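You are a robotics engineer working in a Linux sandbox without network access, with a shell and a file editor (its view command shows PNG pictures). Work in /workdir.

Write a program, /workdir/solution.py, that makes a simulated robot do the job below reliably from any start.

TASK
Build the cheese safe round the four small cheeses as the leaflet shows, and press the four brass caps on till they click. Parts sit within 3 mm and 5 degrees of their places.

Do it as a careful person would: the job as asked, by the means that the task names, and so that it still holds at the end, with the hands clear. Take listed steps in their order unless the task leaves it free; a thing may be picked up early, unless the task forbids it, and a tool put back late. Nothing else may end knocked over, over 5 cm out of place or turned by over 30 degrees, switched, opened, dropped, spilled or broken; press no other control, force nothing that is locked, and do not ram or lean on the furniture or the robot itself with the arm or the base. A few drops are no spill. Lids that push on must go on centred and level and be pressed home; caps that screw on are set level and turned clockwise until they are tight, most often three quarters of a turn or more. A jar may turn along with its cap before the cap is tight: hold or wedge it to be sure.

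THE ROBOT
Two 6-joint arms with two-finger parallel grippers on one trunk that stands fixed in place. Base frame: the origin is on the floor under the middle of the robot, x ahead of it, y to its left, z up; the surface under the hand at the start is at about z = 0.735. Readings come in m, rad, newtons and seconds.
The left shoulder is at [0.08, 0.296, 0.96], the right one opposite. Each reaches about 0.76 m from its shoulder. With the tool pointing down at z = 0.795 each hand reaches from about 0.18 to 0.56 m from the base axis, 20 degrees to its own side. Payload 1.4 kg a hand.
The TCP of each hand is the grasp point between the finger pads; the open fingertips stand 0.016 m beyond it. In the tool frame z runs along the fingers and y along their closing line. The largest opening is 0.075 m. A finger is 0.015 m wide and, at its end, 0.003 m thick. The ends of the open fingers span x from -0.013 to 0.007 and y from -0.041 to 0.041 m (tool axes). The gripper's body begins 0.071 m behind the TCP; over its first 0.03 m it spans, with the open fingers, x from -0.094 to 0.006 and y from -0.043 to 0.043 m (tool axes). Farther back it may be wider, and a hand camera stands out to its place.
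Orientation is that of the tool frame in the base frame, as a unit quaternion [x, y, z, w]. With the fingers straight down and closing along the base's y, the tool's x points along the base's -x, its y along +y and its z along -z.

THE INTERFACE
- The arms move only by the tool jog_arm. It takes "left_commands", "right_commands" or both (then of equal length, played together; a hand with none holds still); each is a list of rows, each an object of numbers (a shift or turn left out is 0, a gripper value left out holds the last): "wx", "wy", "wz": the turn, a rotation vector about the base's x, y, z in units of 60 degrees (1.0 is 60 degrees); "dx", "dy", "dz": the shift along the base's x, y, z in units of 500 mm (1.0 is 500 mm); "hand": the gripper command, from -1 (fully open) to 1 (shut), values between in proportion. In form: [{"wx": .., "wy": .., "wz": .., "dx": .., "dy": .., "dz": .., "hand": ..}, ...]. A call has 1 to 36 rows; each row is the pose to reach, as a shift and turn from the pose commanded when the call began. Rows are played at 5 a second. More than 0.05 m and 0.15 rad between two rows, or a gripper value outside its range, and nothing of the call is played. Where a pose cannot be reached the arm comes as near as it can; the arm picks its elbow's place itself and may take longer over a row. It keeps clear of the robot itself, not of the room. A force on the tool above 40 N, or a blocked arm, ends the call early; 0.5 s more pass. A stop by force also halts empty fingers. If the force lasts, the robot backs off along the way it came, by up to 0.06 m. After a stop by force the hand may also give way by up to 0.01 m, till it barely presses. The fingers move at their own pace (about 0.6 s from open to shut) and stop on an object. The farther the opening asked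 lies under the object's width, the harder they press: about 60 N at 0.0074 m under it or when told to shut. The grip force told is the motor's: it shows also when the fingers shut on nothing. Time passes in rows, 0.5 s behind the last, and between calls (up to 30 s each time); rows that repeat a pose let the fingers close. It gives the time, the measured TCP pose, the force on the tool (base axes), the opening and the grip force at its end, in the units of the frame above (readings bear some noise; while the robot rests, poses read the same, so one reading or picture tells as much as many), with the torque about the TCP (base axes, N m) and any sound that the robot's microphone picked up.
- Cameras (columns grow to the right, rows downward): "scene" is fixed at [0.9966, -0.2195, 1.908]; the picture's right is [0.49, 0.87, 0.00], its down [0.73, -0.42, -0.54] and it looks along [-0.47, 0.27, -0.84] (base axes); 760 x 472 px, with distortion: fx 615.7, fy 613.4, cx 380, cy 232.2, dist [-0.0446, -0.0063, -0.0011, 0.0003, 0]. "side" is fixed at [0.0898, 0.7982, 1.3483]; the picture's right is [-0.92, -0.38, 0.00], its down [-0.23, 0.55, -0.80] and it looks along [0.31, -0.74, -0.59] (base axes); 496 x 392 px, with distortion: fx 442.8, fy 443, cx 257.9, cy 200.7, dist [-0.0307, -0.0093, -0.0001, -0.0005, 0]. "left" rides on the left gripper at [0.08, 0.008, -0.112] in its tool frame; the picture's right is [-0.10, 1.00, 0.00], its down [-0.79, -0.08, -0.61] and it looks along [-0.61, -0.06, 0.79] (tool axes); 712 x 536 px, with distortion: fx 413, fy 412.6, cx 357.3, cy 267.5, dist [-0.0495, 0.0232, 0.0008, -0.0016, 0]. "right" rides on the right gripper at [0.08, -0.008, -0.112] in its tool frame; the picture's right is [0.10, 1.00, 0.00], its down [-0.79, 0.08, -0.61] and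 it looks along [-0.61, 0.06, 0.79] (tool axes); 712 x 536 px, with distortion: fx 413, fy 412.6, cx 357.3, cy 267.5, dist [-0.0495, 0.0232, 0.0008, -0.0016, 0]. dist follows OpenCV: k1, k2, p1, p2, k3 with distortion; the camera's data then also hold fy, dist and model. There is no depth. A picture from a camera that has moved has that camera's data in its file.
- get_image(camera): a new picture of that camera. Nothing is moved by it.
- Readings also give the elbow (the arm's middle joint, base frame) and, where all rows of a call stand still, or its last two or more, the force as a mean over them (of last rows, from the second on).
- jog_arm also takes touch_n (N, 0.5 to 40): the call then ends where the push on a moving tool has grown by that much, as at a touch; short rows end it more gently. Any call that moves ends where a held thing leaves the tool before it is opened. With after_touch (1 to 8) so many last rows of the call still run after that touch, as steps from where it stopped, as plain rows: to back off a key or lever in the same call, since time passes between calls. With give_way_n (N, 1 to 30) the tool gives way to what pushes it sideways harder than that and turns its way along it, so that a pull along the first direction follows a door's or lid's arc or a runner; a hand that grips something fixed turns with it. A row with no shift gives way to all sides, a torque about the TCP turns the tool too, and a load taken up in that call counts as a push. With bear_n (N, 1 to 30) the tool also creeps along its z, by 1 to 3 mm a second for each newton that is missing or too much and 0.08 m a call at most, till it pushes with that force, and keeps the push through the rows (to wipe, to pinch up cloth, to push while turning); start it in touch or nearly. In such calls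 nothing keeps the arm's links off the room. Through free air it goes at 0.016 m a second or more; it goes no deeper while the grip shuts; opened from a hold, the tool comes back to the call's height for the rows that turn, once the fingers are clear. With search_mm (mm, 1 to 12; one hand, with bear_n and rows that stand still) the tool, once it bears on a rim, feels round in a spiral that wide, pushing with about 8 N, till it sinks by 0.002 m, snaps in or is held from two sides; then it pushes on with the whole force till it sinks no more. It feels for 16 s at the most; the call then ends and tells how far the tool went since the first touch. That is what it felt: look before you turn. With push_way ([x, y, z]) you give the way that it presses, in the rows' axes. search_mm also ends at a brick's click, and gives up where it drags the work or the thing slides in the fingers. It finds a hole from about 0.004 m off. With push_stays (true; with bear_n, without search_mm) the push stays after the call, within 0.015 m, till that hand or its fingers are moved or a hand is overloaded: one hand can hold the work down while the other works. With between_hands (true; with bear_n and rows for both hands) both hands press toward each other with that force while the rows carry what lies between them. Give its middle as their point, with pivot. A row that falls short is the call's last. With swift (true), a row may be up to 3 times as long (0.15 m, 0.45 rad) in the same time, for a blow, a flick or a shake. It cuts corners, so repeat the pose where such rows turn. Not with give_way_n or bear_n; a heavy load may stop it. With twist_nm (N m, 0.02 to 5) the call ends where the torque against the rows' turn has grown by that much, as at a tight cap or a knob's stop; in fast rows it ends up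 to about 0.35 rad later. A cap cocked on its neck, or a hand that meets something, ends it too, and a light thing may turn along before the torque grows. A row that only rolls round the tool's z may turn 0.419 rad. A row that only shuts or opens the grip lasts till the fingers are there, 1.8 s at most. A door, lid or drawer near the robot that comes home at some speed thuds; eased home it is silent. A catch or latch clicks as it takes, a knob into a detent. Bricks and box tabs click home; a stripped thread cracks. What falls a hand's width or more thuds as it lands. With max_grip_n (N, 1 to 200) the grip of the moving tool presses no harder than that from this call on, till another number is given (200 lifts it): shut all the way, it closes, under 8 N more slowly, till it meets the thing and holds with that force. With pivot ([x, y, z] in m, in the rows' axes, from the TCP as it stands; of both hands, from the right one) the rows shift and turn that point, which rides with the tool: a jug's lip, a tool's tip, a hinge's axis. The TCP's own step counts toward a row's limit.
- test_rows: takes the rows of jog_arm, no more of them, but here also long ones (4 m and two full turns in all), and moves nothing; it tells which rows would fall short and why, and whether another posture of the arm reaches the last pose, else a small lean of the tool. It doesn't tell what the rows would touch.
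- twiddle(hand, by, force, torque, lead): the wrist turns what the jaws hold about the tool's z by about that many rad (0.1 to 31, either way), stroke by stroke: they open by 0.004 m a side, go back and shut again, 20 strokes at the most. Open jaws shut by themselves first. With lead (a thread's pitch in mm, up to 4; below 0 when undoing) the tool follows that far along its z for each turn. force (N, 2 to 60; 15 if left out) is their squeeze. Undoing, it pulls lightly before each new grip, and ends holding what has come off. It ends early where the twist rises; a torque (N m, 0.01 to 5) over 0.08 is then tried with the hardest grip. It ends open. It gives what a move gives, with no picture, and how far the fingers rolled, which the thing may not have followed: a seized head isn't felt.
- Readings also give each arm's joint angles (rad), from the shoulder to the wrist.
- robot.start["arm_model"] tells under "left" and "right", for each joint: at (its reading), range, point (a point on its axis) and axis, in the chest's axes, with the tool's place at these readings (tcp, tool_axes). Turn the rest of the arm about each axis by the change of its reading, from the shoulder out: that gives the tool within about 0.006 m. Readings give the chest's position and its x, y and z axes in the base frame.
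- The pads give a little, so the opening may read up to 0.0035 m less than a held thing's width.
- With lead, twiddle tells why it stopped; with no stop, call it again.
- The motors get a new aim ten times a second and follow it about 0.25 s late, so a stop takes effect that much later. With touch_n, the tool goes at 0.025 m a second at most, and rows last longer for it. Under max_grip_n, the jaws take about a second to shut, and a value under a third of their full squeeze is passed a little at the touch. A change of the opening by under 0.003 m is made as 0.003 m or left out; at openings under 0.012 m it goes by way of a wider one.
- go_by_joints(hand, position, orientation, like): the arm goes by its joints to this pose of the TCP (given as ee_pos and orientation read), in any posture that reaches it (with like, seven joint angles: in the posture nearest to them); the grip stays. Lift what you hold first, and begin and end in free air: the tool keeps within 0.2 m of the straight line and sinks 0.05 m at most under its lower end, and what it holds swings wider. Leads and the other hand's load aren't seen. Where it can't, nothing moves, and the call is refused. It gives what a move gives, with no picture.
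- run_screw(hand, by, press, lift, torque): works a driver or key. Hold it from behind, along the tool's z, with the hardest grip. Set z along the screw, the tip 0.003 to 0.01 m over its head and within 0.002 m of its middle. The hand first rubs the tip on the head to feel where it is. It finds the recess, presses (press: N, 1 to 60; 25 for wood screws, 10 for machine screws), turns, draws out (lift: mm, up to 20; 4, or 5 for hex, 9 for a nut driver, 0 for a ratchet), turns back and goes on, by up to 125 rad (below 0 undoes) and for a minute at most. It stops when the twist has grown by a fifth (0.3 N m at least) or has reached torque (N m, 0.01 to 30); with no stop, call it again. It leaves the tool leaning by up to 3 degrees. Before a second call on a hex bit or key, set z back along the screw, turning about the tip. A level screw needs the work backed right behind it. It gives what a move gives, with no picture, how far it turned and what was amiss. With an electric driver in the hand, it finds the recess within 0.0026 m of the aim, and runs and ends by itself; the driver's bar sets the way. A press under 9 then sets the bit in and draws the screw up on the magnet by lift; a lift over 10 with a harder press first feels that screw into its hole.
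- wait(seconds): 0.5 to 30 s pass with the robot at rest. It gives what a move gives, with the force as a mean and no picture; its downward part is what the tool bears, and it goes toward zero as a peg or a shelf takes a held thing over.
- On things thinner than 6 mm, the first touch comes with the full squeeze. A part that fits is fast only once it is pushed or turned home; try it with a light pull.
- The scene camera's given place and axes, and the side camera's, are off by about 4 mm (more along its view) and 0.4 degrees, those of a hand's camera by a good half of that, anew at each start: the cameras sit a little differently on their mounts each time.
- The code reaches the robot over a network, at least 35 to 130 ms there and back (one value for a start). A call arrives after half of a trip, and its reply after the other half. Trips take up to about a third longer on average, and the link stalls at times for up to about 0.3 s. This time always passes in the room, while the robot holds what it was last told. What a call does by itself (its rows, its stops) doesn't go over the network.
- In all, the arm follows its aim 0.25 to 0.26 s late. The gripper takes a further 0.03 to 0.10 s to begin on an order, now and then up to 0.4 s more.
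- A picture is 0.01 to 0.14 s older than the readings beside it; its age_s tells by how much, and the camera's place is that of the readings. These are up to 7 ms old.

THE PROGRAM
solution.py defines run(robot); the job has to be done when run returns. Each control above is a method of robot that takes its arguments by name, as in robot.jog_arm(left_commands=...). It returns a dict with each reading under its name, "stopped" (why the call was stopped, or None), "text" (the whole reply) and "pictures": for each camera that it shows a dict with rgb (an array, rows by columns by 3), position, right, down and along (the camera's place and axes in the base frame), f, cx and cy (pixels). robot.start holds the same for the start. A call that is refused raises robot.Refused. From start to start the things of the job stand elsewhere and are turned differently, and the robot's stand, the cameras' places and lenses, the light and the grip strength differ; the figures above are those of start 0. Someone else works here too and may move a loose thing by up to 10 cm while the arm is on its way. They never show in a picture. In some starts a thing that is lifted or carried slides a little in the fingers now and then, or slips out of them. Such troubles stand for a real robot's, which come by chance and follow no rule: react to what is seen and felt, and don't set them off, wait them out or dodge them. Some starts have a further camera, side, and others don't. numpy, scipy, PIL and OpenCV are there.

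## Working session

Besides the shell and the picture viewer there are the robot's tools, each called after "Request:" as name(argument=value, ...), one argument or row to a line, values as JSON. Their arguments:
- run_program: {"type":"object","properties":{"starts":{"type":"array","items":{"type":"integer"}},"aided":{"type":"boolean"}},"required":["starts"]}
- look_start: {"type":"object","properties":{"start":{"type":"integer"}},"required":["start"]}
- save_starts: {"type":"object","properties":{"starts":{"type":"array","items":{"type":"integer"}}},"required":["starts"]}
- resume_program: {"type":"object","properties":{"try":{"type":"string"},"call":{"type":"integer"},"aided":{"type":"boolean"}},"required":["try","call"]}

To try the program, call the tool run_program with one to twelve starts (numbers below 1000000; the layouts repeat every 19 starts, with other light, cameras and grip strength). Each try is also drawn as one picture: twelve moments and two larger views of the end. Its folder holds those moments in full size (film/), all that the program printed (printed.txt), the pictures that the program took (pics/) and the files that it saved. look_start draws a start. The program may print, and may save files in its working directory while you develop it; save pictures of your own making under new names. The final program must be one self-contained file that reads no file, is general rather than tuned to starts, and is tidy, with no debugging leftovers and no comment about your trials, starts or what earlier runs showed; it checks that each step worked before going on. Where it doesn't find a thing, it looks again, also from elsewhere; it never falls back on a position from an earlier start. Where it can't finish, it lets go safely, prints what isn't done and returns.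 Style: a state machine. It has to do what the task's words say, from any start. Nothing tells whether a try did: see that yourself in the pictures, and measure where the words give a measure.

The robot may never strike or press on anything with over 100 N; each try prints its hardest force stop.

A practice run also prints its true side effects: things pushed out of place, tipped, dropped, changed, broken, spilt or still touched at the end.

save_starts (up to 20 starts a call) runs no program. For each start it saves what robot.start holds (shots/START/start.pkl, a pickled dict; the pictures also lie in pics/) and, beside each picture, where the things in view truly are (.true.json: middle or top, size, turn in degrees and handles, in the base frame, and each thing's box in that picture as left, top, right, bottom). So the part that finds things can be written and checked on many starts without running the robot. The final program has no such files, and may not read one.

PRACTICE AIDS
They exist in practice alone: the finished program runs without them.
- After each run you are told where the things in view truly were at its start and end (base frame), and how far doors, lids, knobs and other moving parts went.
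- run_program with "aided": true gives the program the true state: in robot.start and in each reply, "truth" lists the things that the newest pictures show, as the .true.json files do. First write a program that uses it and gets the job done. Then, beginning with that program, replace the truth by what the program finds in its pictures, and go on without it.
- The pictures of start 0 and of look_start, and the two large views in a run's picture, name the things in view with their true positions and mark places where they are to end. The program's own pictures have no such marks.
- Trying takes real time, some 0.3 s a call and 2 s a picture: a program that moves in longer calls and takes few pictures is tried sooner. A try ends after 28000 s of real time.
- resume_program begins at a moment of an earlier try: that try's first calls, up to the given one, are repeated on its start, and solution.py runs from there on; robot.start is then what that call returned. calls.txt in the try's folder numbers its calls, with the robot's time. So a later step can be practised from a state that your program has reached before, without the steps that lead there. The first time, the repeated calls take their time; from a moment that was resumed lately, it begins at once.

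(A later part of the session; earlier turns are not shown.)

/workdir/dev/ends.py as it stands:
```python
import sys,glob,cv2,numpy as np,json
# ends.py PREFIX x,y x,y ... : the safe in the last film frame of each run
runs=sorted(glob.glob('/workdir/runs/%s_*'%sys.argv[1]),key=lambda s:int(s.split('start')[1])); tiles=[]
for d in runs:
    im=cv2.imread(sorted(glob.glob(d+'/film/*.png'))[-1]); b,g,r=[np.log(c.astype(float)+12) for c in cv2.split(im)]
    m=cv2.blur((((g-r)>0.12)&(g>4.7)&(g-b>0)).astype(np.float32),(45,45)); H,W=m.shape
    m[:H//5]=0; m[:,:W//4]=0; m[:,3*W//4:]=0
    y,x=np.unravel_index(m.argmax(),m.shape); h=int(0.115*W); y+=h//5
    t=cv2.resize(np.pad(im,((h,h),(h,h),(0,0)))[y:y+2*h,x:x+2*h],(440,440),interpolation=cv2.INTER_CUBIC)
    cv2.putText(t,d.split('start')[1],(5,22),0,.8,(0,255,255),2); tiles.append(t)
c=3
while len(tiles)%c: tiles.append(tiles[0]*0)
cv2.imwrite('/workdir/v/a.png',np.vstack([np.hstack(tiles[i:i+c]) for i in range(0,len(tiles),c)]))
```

View /workdir/v/a.png

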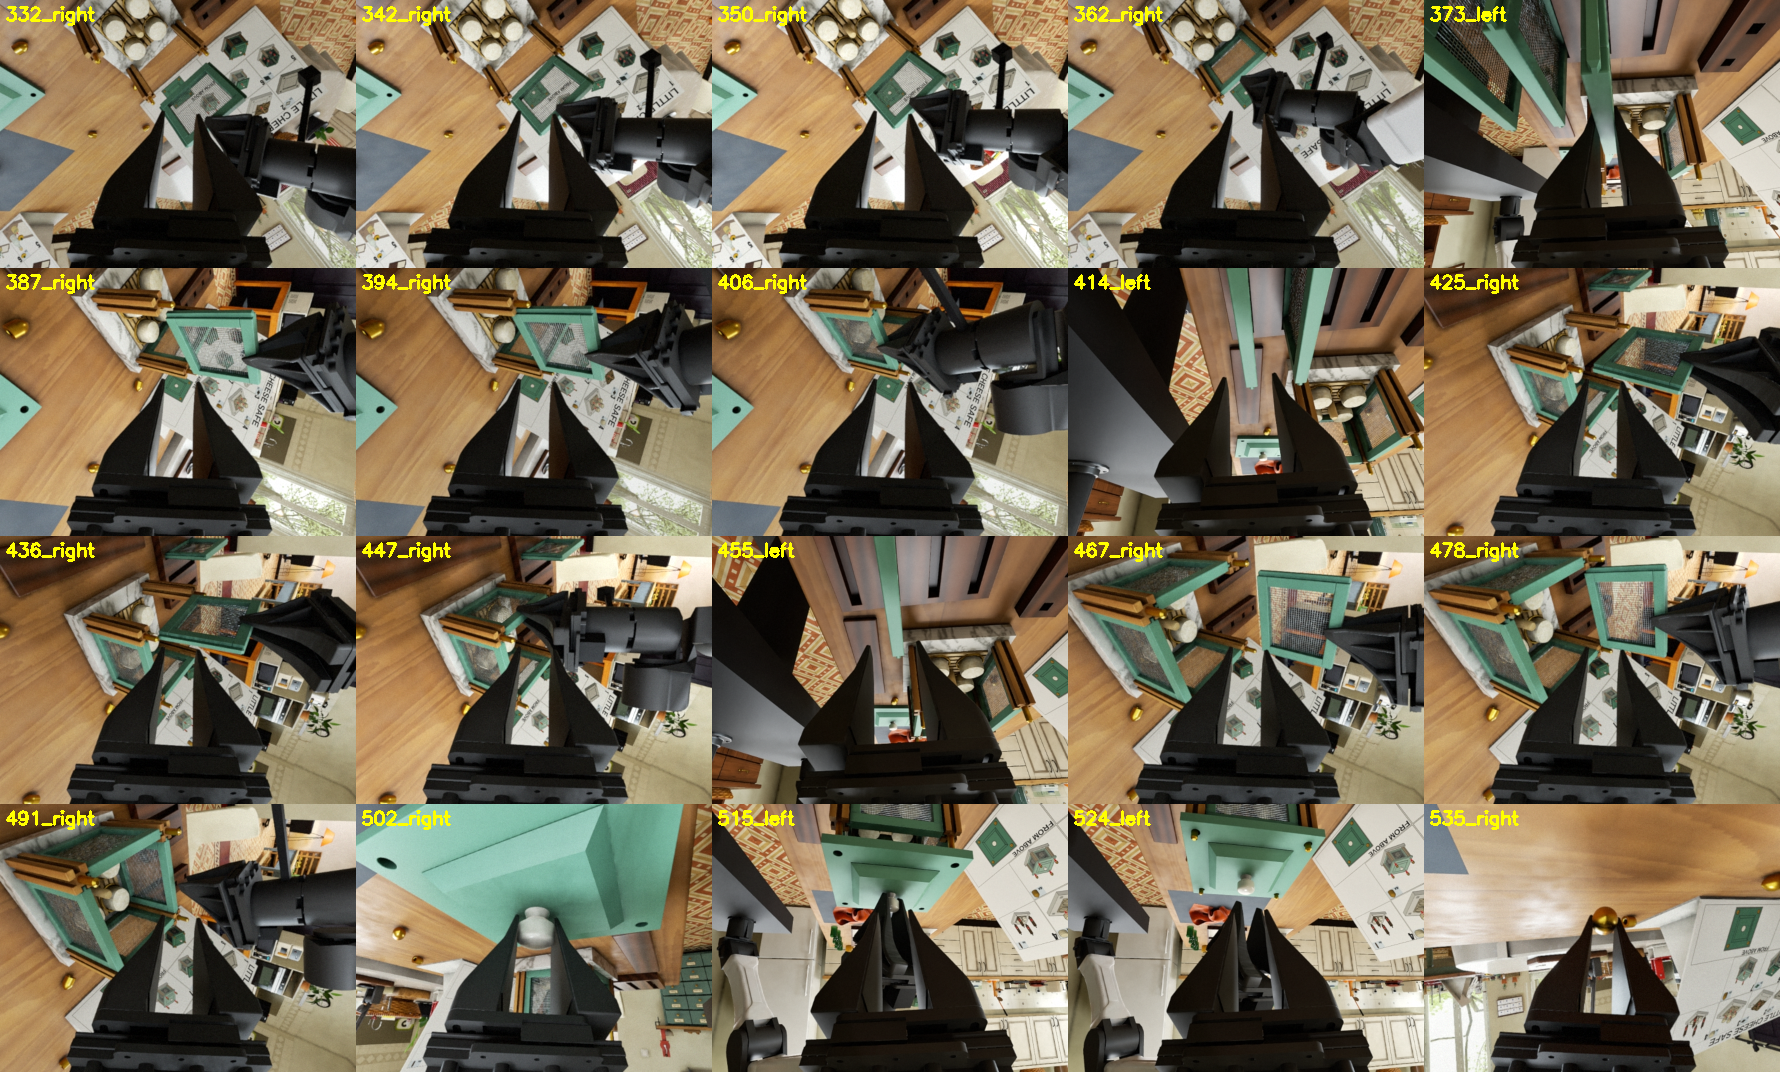

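Request:
run_program(
  starts=[153,154,156,159,160,162,163,166,167],
)

```text
start 153: the program ran to its end; ended at 1469 s after 791 calls; force stops 0; side effects: none; picture: runs/052_start153/film.png
truly, at the start (base frame, m): marble base middle [0.435, 0.042, 0.749], turned -91.0 degrees; grooved post middle [0.526, 0.342, 0.815], turned -91.0 degrees; grooved post middle [0.525, 0.29, 0.815], turned -91.0 degrees; grooved post middle [0.524, 0.238, 0.815], turned -91.0 degrees; grooved post middle [0.523, 0.186, 0.815], turned -91.0 degrees; slatted rack middle [0.505, -0.149, 0.759], turned -95.0 degrees; small round cheese middle [0.283, 0.152, 0.756], turned 168.0 degrees; small round cheese middle [0.264, 0.089, 0.756], turned -21.0 degrees; small round cheese middle [0.262, 0.019, 0.756], turned 49.0 degrees; small round cheese middle [0.261, -0.051, 0.756], turned 119.0 degrees; mesh panel middle [0.299, 0.28, 0.794], turned -91.0 degrees; mesh panel middle [0.348, 0.279, 0.794], turned -91.0 degrees; mesh panel middle [0.398, 0.277, 0.794], turned -91.0 degrees; mesh panel middle [0.448, 0.276, 0.794], turned -91.0 degrees; green roof middle [0.325, -0.205, 0.759], turned -92.0 degrees; brass acorn cap middle [0.58, -0.053, 0.744], turned 95.0 degrees
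truly, at the end (base frame, m): marble base middle [0.435, 0.042, 0.749], turned -91.0 degrees; grooved post middle [0.363, -0.027, 0.821], turned 178.0 degrees; grooved post middle [0.366, 0.113, 0.821], turned -91.0 degrees; grooved post middle [0.506, 0.11, 0.821], turned -1.0 degrees; grooved post middle [0.503, -0.03, 0.821], turned -2.0 degrees; slatted rack middle [0.435, 0.042, 0.781], turned -92.0 degrees; small round cheese middle [0.467, 0.07, 0.78], turned -102.0 degrees; small round cheese middle [0.406, 0.074, 0.78], turned 38.0 degrees; small round cheese middle [0.465, 0.009, 0.78], turned -53.0 degrees; small round cheese middle [0.403, 0.014, 0.78], turned 60.0 degrees; mesh panel middle [0.505, 0.04, 0.817], turned -91.0 degrees; mesh panel middle [0.436, 0.111, 0.817], turned 179.0 degrees; mesh panel middle [0.365, 0.043, 0.817], turned 89.0 degrees; mesh panel middle [0.433, -0.028, 0.817], turned -1.0 degrees; green roof middle [0.434, 0.042, 0.898], turned -91.0 degrees; brass acorn cap middle [0.506, 0.11, 0.897], turned 156.0 degrees
mishap: the cap did not go down
The cheese safe is built.

start 154: the program ran to its end; ended at 1334 s after 738 calls; force stops 0; side effects: none; picture: runs/052_start154/film.png
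truly, at the start (base frame, m): marble base middle [0.481, 0.113, 0.749], turned -84.0 degrees; grooved post middle [0.578, 0.414, 0.815], turned -90.0 degrees; grooved post middle [0.579, 0.362, 0.815], turned -90.0 degrees; grooved post middle [0.579, 0.31, 0.815], turned -90.0 degrees; grooved post middle [0.579, 0.258, 0.815], turned -90.0 degrees; slatted rack middle [0.583, -0.072, 0.759], turned -86.0 degrees; small round cheese middle [0.629, 0.196, 0.748], turned 81.0 degrees; small round cheese middle [0.29, 0.213, 0.752], turned 36.0 degrees; small round cheese middle [0.33, 0.062, 0.756], turned 50.0 degrees; small round cheese middle [0.326, -0.088, 0.748], turned -2.0 degrees; mesh panel middle [0.353, 0.338, 0.794], turned -90.0 degrees; mesh panel middle [0.403, 0.338, 0.794], turned -90.0 degrees; mesh panel middle [0.453, 0.338, 0.794], turned -90.0 degrees; mesh panel middle [0.503, 0.338, 0.794], turned -90.0 degrees; green roof middle [0.398, -0.249, 0.759], turned -16.0 degrees; brass acorn cap middle [0.28, -0.028, 0.744], turned -12.0 degrees
truly, at the end (base frame, m): marble base middle [0.481, 0.113, 0.749], turned -84.0 degrees; grooved post middle [0.558, 0.051, 0.821], turned -84.0 degrees; grooved post middle [0.419, 0.036, 0.821], turned -174.0 degrees; grooved post middle [0.543, 0.19, 0.821], turned -84.0 degrees; grooved post middle [0.403, 0.175, 0.821], turned -84.0 degrees; slatted rack middle [0.481, 0.114, 0.781], turned -84.0 degrees; small round cheese middle [0.448, 0.141, 0.78], turned 14.0 degrees; small round cheese middle [0.454, 0.081, 0.78], turned -47.0 degrees; small round cheese middle [0.515, 0.087, 0.78], turned 114.0 degrees; small round cheese middle [0.509, 0.146, 0.78], turned 81.0 degrees; mesh panel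 middle [0.488, 0.043, 0.817], turned -174.0 degrees; mesh panel middle [0.411, 0.105, 0.817], turned 96.0 degrees; mesh panel middle [0.55, 0.121, 0.817], turned 96.0 degrees; mesh panel middle [0.473, 0.183, 0.817], turned -174.0 degrees; green roof middle [0.482, 0.114, 0.897], turned 6.0 degrees; brass acorn cap middle [0.558, 0.051, 0.897], turned -163.0 degrees
mishap: the cap did not go down
The cheese safe is built.

start 156: the program ran to its end; ended at 1232 s after 668 calls; force stops 0; side effects: none; picture: runs/052_start156/film.png
truly, at the start (base frame, m): marble base middle [0.457, 0.133, 0.749], turned -94.0 degrees; grooved post middle [0.528, 0.425, 0.815], turned -75.0 degrees; grooved post middle [0.541, 0.375, 0.815], turned -75.0 degrees; grooved post middle [0.554, 0.324, 0.815], turned -75.0 degrees; grooved post middle [0.567, 0.274, 0.815], turned -75.0 degrees; slatted rack middle [0.519, -0.052, 0.759], turned -82.0 degrees; small round cheese middle [0.433, 0.275, 0.748], turned -5.0 degrees; small round cheese middle [0.29, 0.185, 0.756], turned -28.0 degrees; small round cheese middle [0.269, 0.122, 0.756], turned -28.0 degrees; small round cheese middle [0.291, 0.044, 0.756], turned -49.0 degrees; mesh panel middle [0.283, 0.387, 0.794], turned -90.0 degrees; mesh panel middle [0.333, 0.387, 0.794], turned -90.0 degrees; mesh panel middle [0.383, 0.387, 0.794], turned -90.0 degrees; mesh panel middle [0.433, 0.387, 0.794], turned -90.0 degrees; green roof middle [0.326, -0.112, 0.759], turned -88.0 degrees; brass acorn cap middle [0.451, -0.205, 0.744], turned 53.0 degrees
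truly, at the end (base frame, m): marble base middle [0.457, 0.133, 0.749], turned -94.0 degrees; grooved post middle [0.381, 0.068, 0.821], turned -95.0 degrees; grooved post middle [0.522, 0.057, 0.821], turned -95.0 degrees; grooved post middle [0.392, 0.208, 0.821], turned -94.0 degrees; grooved post middle [0.532, 0.197, 0.821], turned -94.0 degrees; slatted rack middle [0.457, 0.133, 0.781], turned -93.0 degrees; small round cheese middle [0.488, 0.16, 0.78], turned 146.0 degrees; small round cheese middle [0.425, 0.105, 0.78], turned 102.0 degrees; small round cheese middle [0.43, 0.165, 0.78], turned -150.0 degrees; small round cheese middle [0.487, 0.1, 0.78], turned -133.0 degrees; mesh panel middle [0.527, 0.128, 0.817], turned -94.0 degrees; mesh panel middle [0.387, 0.138, 0.817], turned 86.0 degrees; mesh panel middle [0.462, 0.202, 0.817], turned 176.0 degrees; mesh panel middle [0.451, 0.063, 0.817], turned 176.0 degrees; green roof middle [0.457, 0.133, 0.898], turned -5.0 degrees; brass acorn cap middle [0.522, 0.057, 0.897], turned -138.0 degrees
mishap: left hand out of reach, approached as far as the arm can: row 6 (row 6: the arm would meet the other arm; short by 0.005 m and 0.017 rad)
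The cheese safe is built.

start 159: the program ran to its end; ended at 1357 s after 742 calls; force stops 0; side effects: none; picture: runs/052_start159/film.png
truly, at the start (base frame, m): marble base middle [0.484, 0.112, 0.749], turned -88.0 degrees; grooved post middle [0.611, 0.403, 0.815], turned -97.0 degrees; grooved post middle [0.604, 0.352, 0.815], turned -97.0 degrees; grooved post middle [0.598, 0.3, 0.815], turned -97.0 degrees; grooved post middle [0.591, 0.249, 0.815], turned -97.0 degrees; slatted rack middle [0.591, -0.087, 0.759], turned 176.0 degrees; small round cheese middle [0.286, 0.198, 0.748], turned -15.0 degrees; small round cheese middle [0.342, 0.092, 0.756], turned -21.0 degrees; small round cheese middle [0.342, 0.022, 0.756], turned 49.0 degrees; small round cheese middle [0.414, -0.049, 0.748], turned -64.0 degrees; mesh panel middle [0.34, 0.336, 0.794], turned -91.0 degrees; mesh panel middle [0.39, 0.335, 0.794], turned -91.0 degrees; mesh panel middle [0.44, 0.334, 0.794], turned -91.0 degrees; mesh panel middle [0.49, 0.334, 0.794], turned -91.0 degrees; green roof middle [0.4, -0.229, 0.759], turned -85.0 degrees; brass acorn cap middle [0.752, -0.213, 0.744], turned -3.0 degrees
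truly, at the end (base frame, m): marble base middle [0.484, 0.112, 0.749], turned -88.0 degrees; grooved post middle [0.411, 0.18, 0.821], turned -88.0 degrees; grooved post middle [0.556, 0.045, 0.821], turned -88.0 degrees; grooved post middle [0.416, 0.04, 0.821], turned -88.0 degrees; grooved post middle [0.551, 0.185, 0.821], turned -88.0 degrees; slatted rack middle [0.484, 0.113, 0.781], turned -178.0 degrees; small round cheese middle [0.453, 0.142, 0.78], turned 49.0 degrees; small round cheese middle [0.514, 0.144, 0.78], turned -34.0 degrees; small round cheese middle [0.515, 0.084, 0.78], turned -5.0 degrees; small round cheese middle [0.455, 0.081, 0.78], turned -75.0 degrees; mesh panel middle [0.554, 0.115, 0.817], turned -88.0 degrees; mesh panel middle [0.485, 0.042, 0.817], turned -178.0 degrees; mesh panel middle [0.413, 0.11, 0.817], turned 92.0 degrees; mesh panel middle [0.481, 0.183, 0.817], turned -178.0 degrees; green roof middle [0.484, 0.113, 0.898], turned -88.0 degrees; brass acorn cap middle [0.411, 0.18, 0.897], turned -162.0 degrees
mishap: missed the cap
The cheese safe is built.

start 160: the program ran to its end; ended at 1477 s after 784 calls; force stops 0; side effects: none; picture: runs/052_start160/film.png
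truly, at the start (base frame, m): marble base middle [0.497, 0.056, 0.749], turned 94.0 degrees; grooved post middle [0.568, 0.346, 0.815], turned -91.0 degrees; grooved post middle [0.567, 0.294, 0.815], turned -91.0 degrees; grooved post middle [0.565, 0.242, 0.815], turned -91.0 degrees; grooved post middle [0.564, 0.19, 0.815], turned -91.0 degrees; slatted rack middle [0.592, -0.167, 0.759], turned -100.0 degrees; small round cheese middle [0.343, 0.164, 0.756], turned -96.0 degrees; small round cheese middle [0.335, 0.094, 0.756], turned -26.0 degrees; small round cheese middle [0.363, 0.021, 0.753], turned -117.0 degrees; small round cheese middle [0.303, -0.076, 0.753], turned 149.0 degrees; mesh panel middle [0.314, 0.289, 0.794], turned -89.0 degrees; mesh panel middle [0.364, 0.29, 0.794], turned -89.0 degrees; mesh panel middle [0.414, 0.291, 0.794], turned -89.0 degrees; mesh panel middle [0.464, 0.292, 0.794], turned -89.0 degrees; green roof middle [0.399, -0.273, 0.759], turned -10.0 degrees; brass acorn cap middle [0.663, -0.016, 0.744], turned 51.0 degrees
truly, at the end (base frame, m): marble base middle [0.497, 0.056, 0.749], turned 94.0 degrees; grooved post middle [0.562, 0.131, 0.821], turned -86.0 degrees; grooved post middle [0.431, -0.018, 0.821], turned -86.0 degrees; grooved post middle [0.422, 0.121, 0.821], turned -86.0 degrees; grooved post middle [0.571, -0.009, 0.821], turned -86.0 degrees; slatted rack middle [0.497, 0.057, 0.781], turned -87.0 degrees; small round cheese middle [0.528, 0.029, 0.78], turned -21.0 degrees; mesh panel middle [0.566, 0.061, 0.817], turned -86.0 degrees; mesh panel middle [0.427, 0.051, 0.817], turned -86.0 degrees; mesh panel middle [0.5, -0.014, 0.817], turned 4.0 degrees; green roof middle [0.496,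 0.056, 0.897], turned 4.0 degrees; brass acorn cap middle [0.571, -0.009, 0.897], turned -156.0 degrees; brass acorn cap middle [0.431, -0.018, 0.897], turned 175.0 degrees; brass acorn cap middle [0.562, 0.131, 0.897], turned 137.0 degrees; brass acorn cap middle [0.422, 0.121, 0.897], turned -119.0 degrees; orange napkin middle [0.452, -0.49, 0.753], its own corners [[0.469, -0.443, 0.736], [0.494, -0.524, 0.743], [0.496, -0.502, 0.771], [0.372, -0.417, 0.736]], 27% lying open
The cheese safe is built.

start 162: the program ran to its end; ended at 1409 s after 767 calls; force stops 0; side effects: none; picture: runs/052_start162/film.png
truly, at the start (base frame, m): marble base middle [0.432, 0.037, 0.749], turned -95.0 degrees; grooved post middle [0.527, 0.359, 0.815], turned -88.0 degrees; grooved post middle [0.528, 0.307, 0.815], turned -88.0 degrees; grooved post middle [0.53, 0.255, 0.815], turned -88.0 degrees; grooved post middle [0.532, 0.203, 0.815], turned -88.0 degrees; slatted rack middle [0.513, -0.167, 0.759], turned -95.0 degrees; small round cheese middle [0.351, 0.173, 0.748], turned -6.0 degrees; small round cheese middle [0.28, 0.082, 0.756], turned -20.0 degrees; small round cheese middle [0.28, 0.012, 0.756], turned 50.0 degrees; small round cheese middle [0.28, -0.058, 0.756], turned 120.0 degrees; mesh panel middle [0.283, 0.287, 0.794], turned -90.0 degrees; mesh panel middle [0.333, 0.287, 0.794], turned -90.0 degrees; mesh panel middle [0.383, 0.287, 0.794], turned -90.0 degrees; mesh panel middle [0.433, 0.287, 0.794], turned -90.0 degrees; green roof middle [0.35, -0.19, 0.759], turned -90.0 degrees; brass acorn cap middle [0.228, -0.127, 0.744], turned -156.0 degrees
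truly, at the end (base frame, m): marble base middle [0.432, 0.037, 0.749], turned -95.0 degrees; grooved post middle [0.368, 0.113, 0.821], turned -95.0 degrees; grooved post middle [0.356, -0.027, 0.821], turned -95.0 degrees; grooved post middle [0.495, -0.04, 0.821], turned -96.0 degrees; grooved post middle [0.508, 0.1, 0.821], turned -95.0 degrees; slatted rack middle [0.432, 0.036, 0.781], turned 85.0 degrees; small round cheese middle [0.465, 0.065, 0.78], turned 138.0 degrees; small round cheese middle [0.46, 0.004, 0.78], turned -133.0 degrees; small round cheese middle [0.4, 0.01, 0.78], turned -136.0 degrees; small round cheese middle [0.405, 0.07, 0.78], turned 145.0 degrees; mesh panel middle [0.502, 0.03, 0.817], turned -95.0 degrees; mesh panel middle [0.438, 0.107, 0.817], turned 175.0 degrees; mesh panel middle [0.362, 0.043, 0.817], turned -95.0 degrees; mesh panel middle [0.425, -0.033, 0.817], turned -5.0 degrees; green roof middle [0.431, 0.036, 0.897], turned -95.0 degrees; brass acorn cap middle [0.368, 0.113, 0.897], turned -114.0 degrees
mishap: the post lies badly in the fingers
mishap: the panel rests on a post
mishap: the cap did not click
The cheese safe is built.

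start 163: the program ran to its end; ended at 1289 s after 686 calls; force stops 0; side effects: none; picture: runs/052_start163/film.png
truly, at the start (base frame, m): marble base middle [0.482, 0.097, 0.749], turned -90.0 degrees; grooved post middle [0.591, 0.386, 0.815], turned -74.0 degrees; grooved post middle [0.605, 0.336, 0.815], turned -74.0 degrees; grooved post middle [0.619, 0.286, 0.815], turned -74.0 degrees; grooved post middle [0.632, 0.236, 0.815], turned -74.0 degrees; slatted rack middle [0.565, -0.095, 0.759], turned -81.0 degrees; small round cheese middle [0.339, 0.218, 0.756], turned -29.0 degrees; small round cheese middle [0.316, 0.145, 0.756], turned 153.0 degrees; small round cheese middle [0.307, 0.06, 0.756], turned 76.0 degrees; small round cheese middle [0.326, -0.009, 0.756], turned 118.0 degrees; mesh panel middle [0.333, 0.337, 0.794], turned -90.0 degrees; mesh panel middle [0.383, 0.337, 0.794], turned -90.0 degrees; mesh panel middle [0.433, 0.337, 0.794], turned -90.0 degrees; mesh panel middle [0.483, 0.337, 0.794], turned -90.0 degrees; green roof middle [0.388, -0.186, 0.759], turned -87.0 degrees; brass acorn cap middle [0.54, -0.21, 0.744], turned 87.0 degrees
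truly, at the end (base frame, m): marble base middle [0.482, 0.097, 0.749], turned -90.0 degrees; grooved post middle [0.412, 0.027, 0.821], turned -90.0 degrees; grooved post middle [0.552, 0.027, 0.821], turned -90.0 degrees; grooved post middle [0.412, 0.167, 0.821], turned -90.0 degrees; grooved post middle [0.552, 0.167, 0.821], turned -180.0 degrees; slatted rack middle [0.482, 0.098, 0.781], turned -90.0 degrees; small round cheese middle [0.452, 0.067, 0.78], turned -103.0 degrees; small round cheese middle [0.513, 0.126, 0.78], turned -27.0 degrees; small round cheese middle [0.511, 0.068, 0.78], turned 125.0 degrees; small round cheese middle [0.453, 0.127, 0.78], turned 118.0 degrees; mesh panel middle [0.552, 0.097, 0.817], turned -90.0 degrees; mesh panel middle [0.481, 0.027, 0.817], turned -180.0 degrees; mesh panel middle [0.481, 0.167, 0.817], turned 180.0 degrees; mesh panel middle [0.412, 0.097, 0.817], turned 90.0 degrees; green roof middle [0.481, 0.098, 0.897], turned -90.0 degrees; brass acorn cap middle [0.412, 0.167, 0.897], turned -119.0 degrees
mishap: no free path
The cheese safe is built.

start 166: the program ran to its end; ended at 1342 s after 708 calls; force stops 0; side effects: none; picture: runs/052_start166/film.png
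truly, at the start (base frame, m): marble base middle [0.42, 0.149, 0.749], turned -93.0 degrees; grooved post middle [0.534, 0.454, 0.815], turned -80.0 degrees; grooved post middle [0.544, 0.403, 0.815], turned -80.0 degrees; grooved post middle [0.553, 0.351, 0.815], turned -80.0 degrees; grooved post middle [0.563, 0.3, 0.815], turned -80.0 degrees; slatted rack middle [0.583, -0.197, 0.759], turned -8.0 degrees; small round cheese middle [0.268, 0.259, 0.756], turned -87.0 degrees; small round cheese middle [0.277, -0.035, 0.748], turned 162.0 degrees; small round cheese middle [0.516, -0.029, 0.748], turned 136.0 degrees; small round cheese middle [0.274, 0.094, 0.756], turned 136.0 degrees; mesh panel middle [0.289, 0.386, 0.794], turned -90.0 degrees; mesh panel middle [0.339, 0.386, 0.794], turned -90.0 degrees; mesh panel middle [0.389, 0.387, 0.794], turned -90.0 degrees; mesh panel middle [0.439, 0.387, 0.794], turned -90.0 degrees; green roof middle [0.329, -0.183, 0.759], turned -95.0 degrees; brass acorn cap middle [0.572, 0.243, 0.744], turned 69.0 degrees
truly, at the end (base frame, m): marble base middle [0.42, 0.149, 0.749], turned -93.0 degrees; grooved post middle [0.354, 0.223, 0.821], turned -93.0 degrees; grooved post middle [0.494, 0.215, 0.821], turned -93.0 degrees; grooved post middle [0.346, 0.083, 0.821], turned -93.0 degrees; grooved post middle [0.486, 0.075, 0.821], turned -3.0 degrees; slatted rack middle [0.42, 0.149, 0.781], turned -4.0 degrees; small round cheese middle [0.447, 0.116, 0.78], turned -92.0 degrees; small round cheese middle [0.393, 0.181, 0.78], turned 153.0 degrees; small round cheese middle [0.452, 0.176, 0.78], turned -151.0 degrees; small round cheese middle [0.388, 0.121, 0.78], turned -105.0 degrees; mesh panel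 middle [0.49, 0.144, 0.817], turned -93.0 degrees; mesh panel middle [0.35, 0.153, 0.817], turned 87.0 degrees; mesh panel middle [0.424, 0.219, 0.817], turned 177.0 degrees; mesh panel middle [0.415, 0.079, 0.817], turned 177.0 degrees; green roof middle [0.42, 0.15, 0.897], turned -93.0 degrees; brass acorn cap middle [0.346, 0.083, 0.897], turned 179.0 degrees
mishap: the panel rests on a post
The cheese safe is built.

start 167: the program ran to its end; ended at 1509 s after 795 calls; force stops 0; side effects: none; picture: runs/052_start167/film.png
truly, at the start (base frame, m): marble base middle [0.524, 0.069, 0.749], turned -90.0 degrees; grooved post middle [0.627, 0.361, 0.815], turned -96.0 degrees; grooved post middle [0.621, 0.309, 0.815], turned -96.0 degrees; grooved post middle [0.616, 0.257, 0.815], turned -96.0 degrees; grooved post middle [0.61, 0.206, 0.815], turned -96.0 degrees; slatted rack middle [0.662, -0.16, 0.759], turned 99.0 degrees; small round cheese middle [0.364, 0.129, 0.756], turned -87.0 degrees; small round cheese middle [0.67, 0.037, 0.748], turned -121.0 degrees; small round cheese middle [0.334, -0.004, 0.753], turned 156.0 degrees; small round cheese middle [0.467, -0.093, 0.748], turned -153.0 degrees; mesh panel middle [0.385, 0.281, 0.794], turned -94.0 degrees; mesh panel middle [0.435, 0.277, 0.794], turned -94.0 degrees; mesh panel middle [0.485, 0.273, 0.794], turned -94.0 degrees; mesh panel middle [0.535, 0.27, 0.794], turned -94.0 degrees; green roof middle [0.418, -0.229, 0.759], turned -90.0 degrees; brass acorn cap middle [0.553, -0.271, 0.744], turned 18.0 degrees
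truly, at the end (base frame, m): marble base middle [0.524, 0.069, 0.749], turned -90.0 degrees; grooved post middle [0.594, -0.001, 0.821], turned -90.0 degrees; grooved post middle [0.454, -0.002, 0.821], turned -90.0 degrees; grooved post middle [0.453, 0.138, 0.821], turned -90.0 degrees; grooved post middle [0.593, 0.139, 0.821], turned -90.0 degrees; slatted rack middle [0.523, 0.07, 0.781], turned 90.0 degrees; small round cheese middle [0.554, 0.04, 0.78], turned -92.0 degrees; small round cheese middle [0.553, 0.1, 0.78], turned 25.0 degrees; small round cheese middle [0.494, 0.099, 0.78], turned -80.0 degrees; mesh panel middle [0.594, 0.069, 0.817], turned -90.0 degrees; mesh panel middle [0.453, 0.068, 0.817], turned -89.0 degrees; mesh panel middle [0.524, -0.002, 0.817], turned 0.0 degrees; mesh panel middle [0.523, 0.138, 0.817], turned -180.0 degrees; green roof middle [0.524, 0.069, 0.897], turned -90.0 degrees; brass acorn cap middle [0.454, -0.002, 0.897], turned -161.0 degrees; brass acorn cap middle [0.593, 0.139, 0.897], turned 76.0 degrees
mishap: the panel rests on a post
mishap: the panel rests on a post
The cheese safe is built.
```

```bash
cd /workdir && cmp solution.py /tmp/final_051.py && echo same && python3 dev/ends.py 052 && cp v/a.png v/ends.png && python3 - <<'EOF'
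import glob,cv2,os,numpy as np
num=lambda f:int(os.path.basename(f).split('_')[0])
tiles=[]
for s in (160,167):
    P=[f for f in sorted(glob.glob('runs/052_start%d/pics/*.png'%s),key=num) if 330<num(f)<600]
    for f in P[::len(P)//10][:10]:
        t=cv2.resize(cv2.imread(f),(356,268),interpolation=cv2.INTER_AREA); cv2.putText(t,'%d '%s+os.path.basename(f)[:-4],(5,20),0,.6,(0,255,255),2); tiles.append(t)
cv2.imwrite('v/a.png',np.vstack([np.hstack(tiles[i:i+5]) for i in range(0,20,5)]))
EOF
```

```text
same
```

View /workdir/v/ends.png

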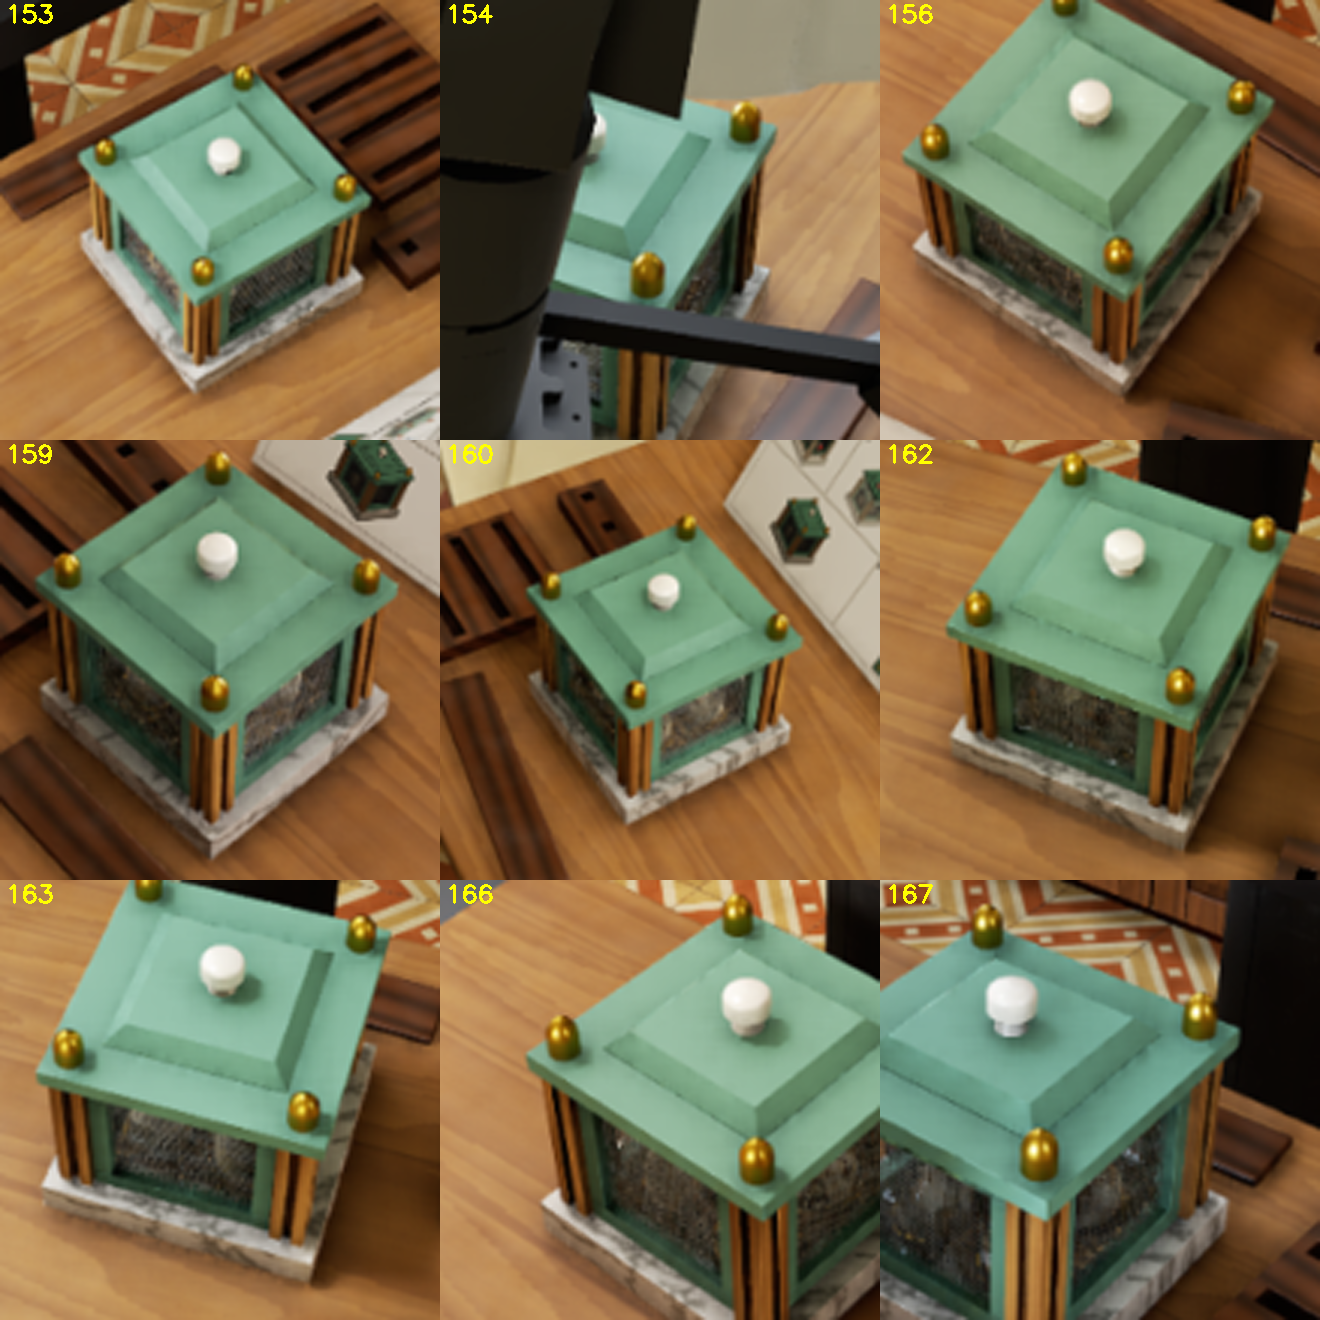

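View /workdir/v/a.png

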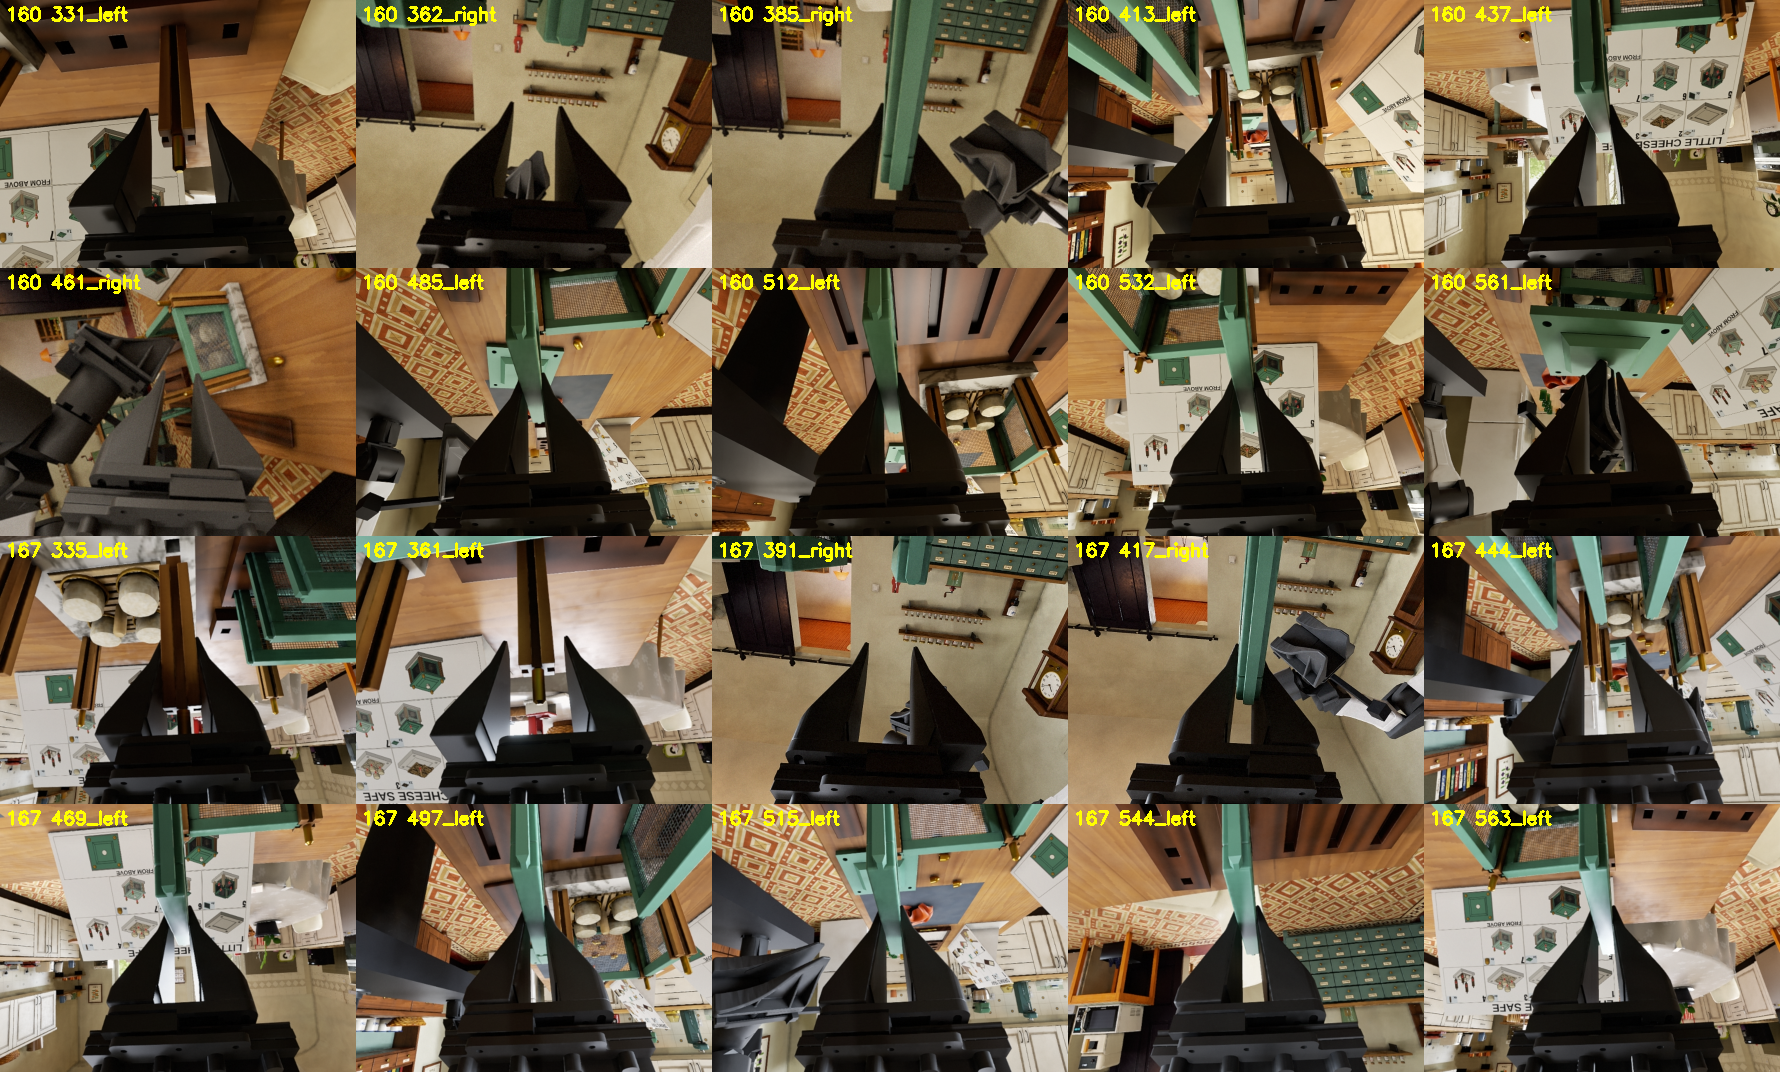

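```bash
cd /workdir && python3 - <<'EOF'
import glob,cv2,os,numpy as np
num=lambda f:int(os.path.basename(f).split('_')[0])
tiles=[]
def add(im,s):
    t=cv2.resize(im,(445,335),interpolation=cv2.INTER_AREA); cv2.putText(t,s,(5,20),0,.6,(0,255,255),2); tiles.append(t)
for s in (154,166,167,160):
    add(cv2.imread('runs/052_start%d/film.png'%s)[600:,:640],'%d end'%s)
P=sorted(glob.glob('runs/052_start154/pics/*.png'),key=num)
for f in P[-8:-4]: add(cv2.imread(f),'154 '+os.path.basename(f)[:-4])
P=[f for f in sorted(glob.glob('runs/052_start160/pics/*_right.png'),key=num) if 530<num(f)<556]
Q=[f for f in sorted(glob.glob('runs/052_start160/pics/*.png'),key=num) if 235<num(f)<325]
for f in Q[::len(Q)//6][:6]+P[-4:-2]: add(cv2.imread(f),'160 '+os.path.basename(f)[:-4])
cv2.imwrite('v/a.png',np.vstack([np.hstack(tiles[i:i+4]) for i in range(0,16,4)]))
EOF
grep -v " s jog_arm$\| s get_image$" runs/051_start168/calls.txt | head; ls runs/051_start168/pics | sed 's/\..*//' | sort -n | uniq | awk -F_ '$1>520' | tr '\n' ' '
```

```text
1 6.0 s go_by_joints
3 10.9 s go_by_joints
474 894.0 s go_by_joints
660 1235.9 s go_by_joints
529_right 531_left 533_right 536_right 539_right 541_right 545_right 547_right 550_left 551_right 554_left 555_right 559_left 560_right 564_left 565_right 571_left 572_right 575_left 576_right 579_right 581_right 586_right 588_right 591_left 592_right 597_left 598_right 602_left 603_right 606_left 607_right 610_right 612_right 616_right 618_right 621_left 622_right 624_left 625_right 628_left 629_right 634_left 635_right 638_left 639_right 643_left 644_right 647_left 648_right 651_right 653_right 663_right 666_right 671_right 673_right 676_left 677_right 682_left 683_right 687_left 688_right 691_left 692_right 696_right 698_right 710_right 712_right 716_right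 721_right 723_right 726_right 728_right 732_right 735_right 739_left 740_right 744_left 745_right 749_left 750_right 753_left 754_right 757_right 759_right 771_right 773_right 778_right 782_right 784_left 785_right 788_left 789_right 793_left 794_right 797_left 798_right 802_left 804_left 
```

View /workdir/v/a.png

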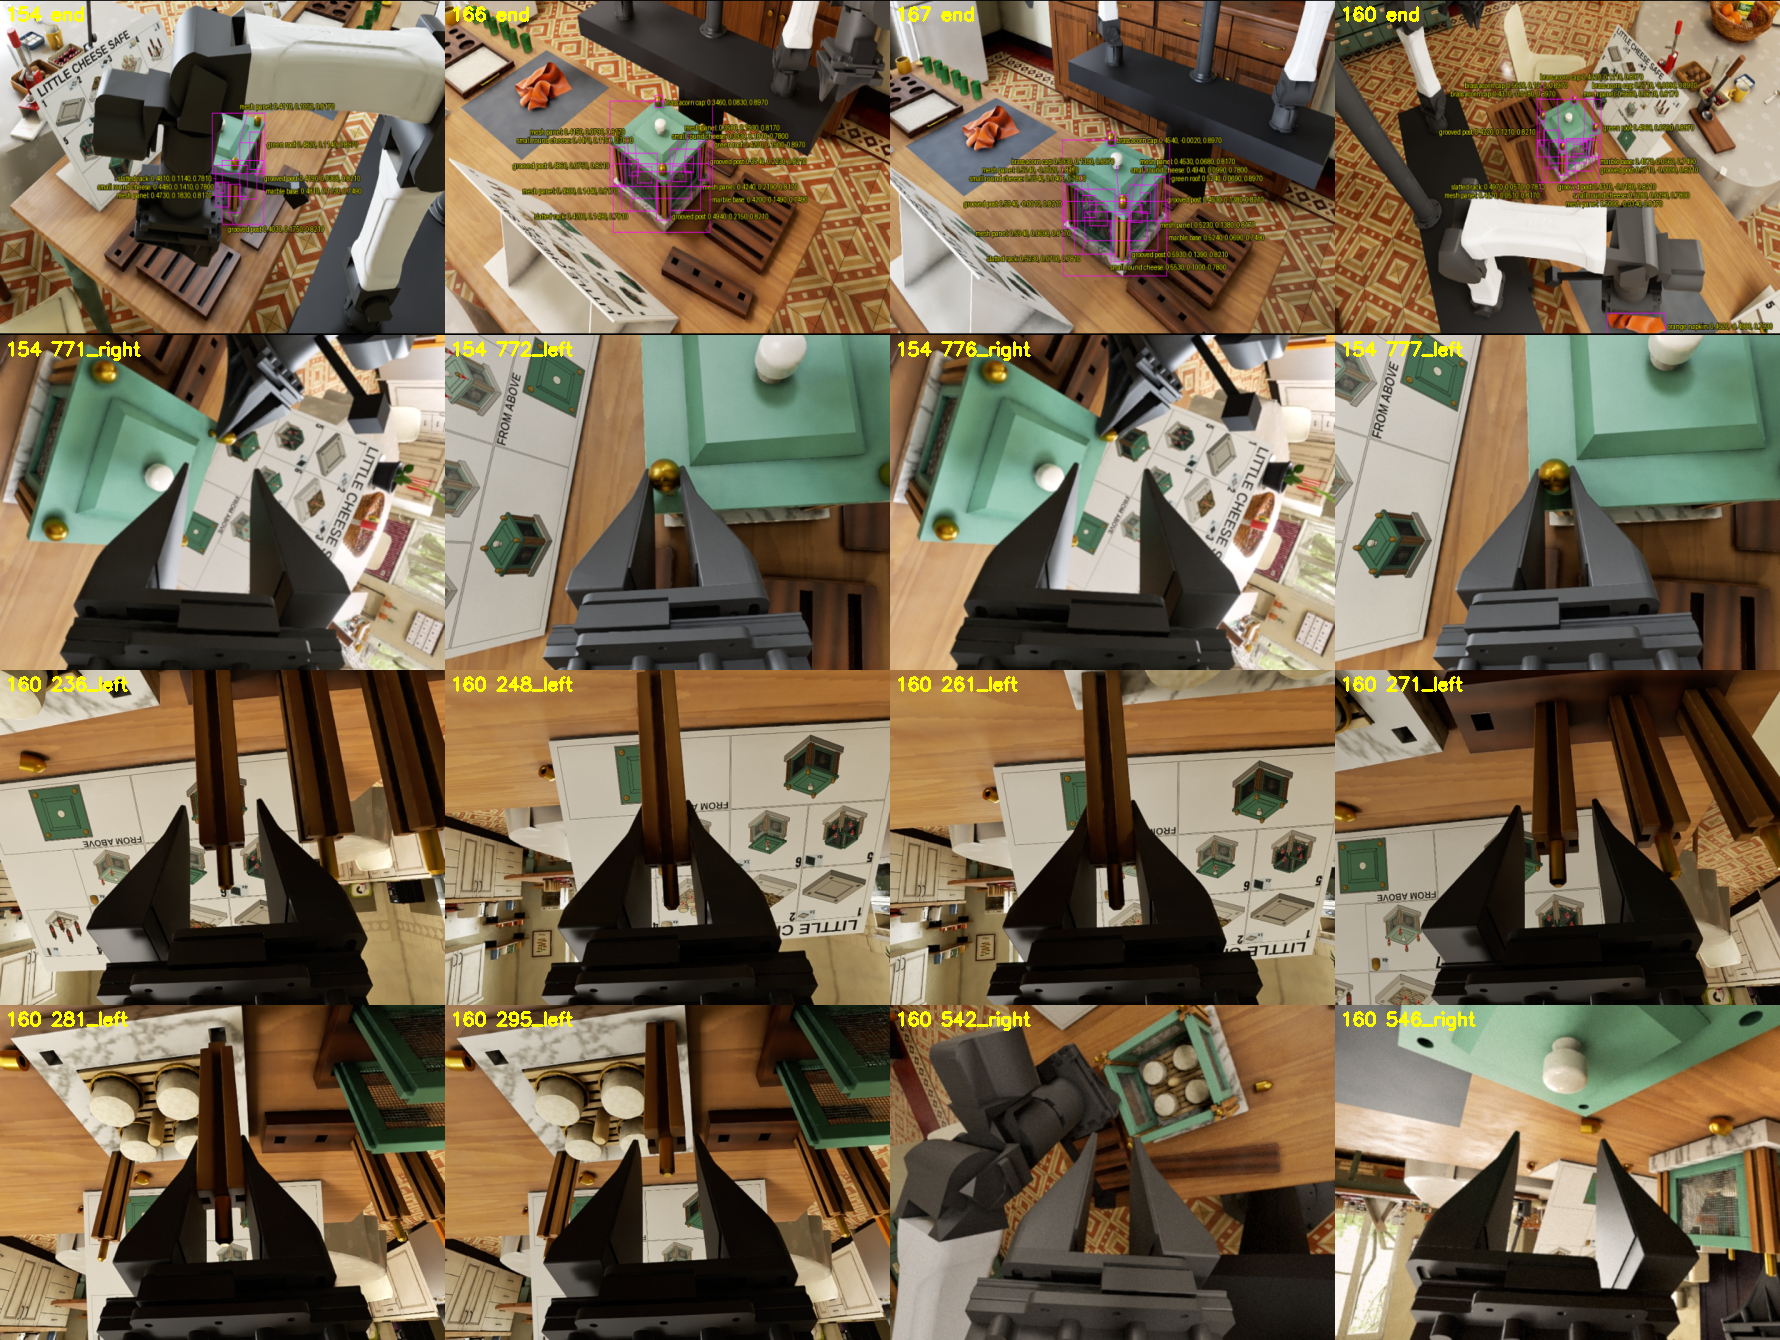

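```bash
cd /workdir && python3 - <<'EOF'
import glob,cv2,os,numpy as np
num=lambda f:int(os.path.basename(f).split('_')[0])
tiles=[]
def add(im,s):
    t=cv2.resize(im,(356,268),interpolation=cv2.INTER_AREA); cv2.putText(t,s,(5,20),0,.6,(0,255,255),2); tiles.append(t)
for s in (166,167):
    im=cv2.imread(sorted(glob.glob('runs/052_start%d/film/*.png'%s))[-1]); H,W=im.shape[:2]
    add(im[int(.24*H):int(.84*H),int(.27*W):int(.77*W)],'%d end'%s)
f=sorted(glob.glob('runs/052_start154/pics/*.png'),key=num)[-1]; add(cv2.imread(f),'154 '+os.path.basename(f)[:-4])
for n in (579,581,586,588,610,612,616,651,653,663,666,696,698,710,712,716,721,723,726,728,732,757,759,771,773,778,804):
    f=glob.glob('runs/051_start168/pics/%d_*.png'%n)[0]; add(cv2.imread(f),'168 %d'%n)
cv2.imwrite('v/a.png',np.vstack([np.hstack(tiles[i:i+5]) for i in range(0,30,5)]))
EOF
```

```text
(no output)
```

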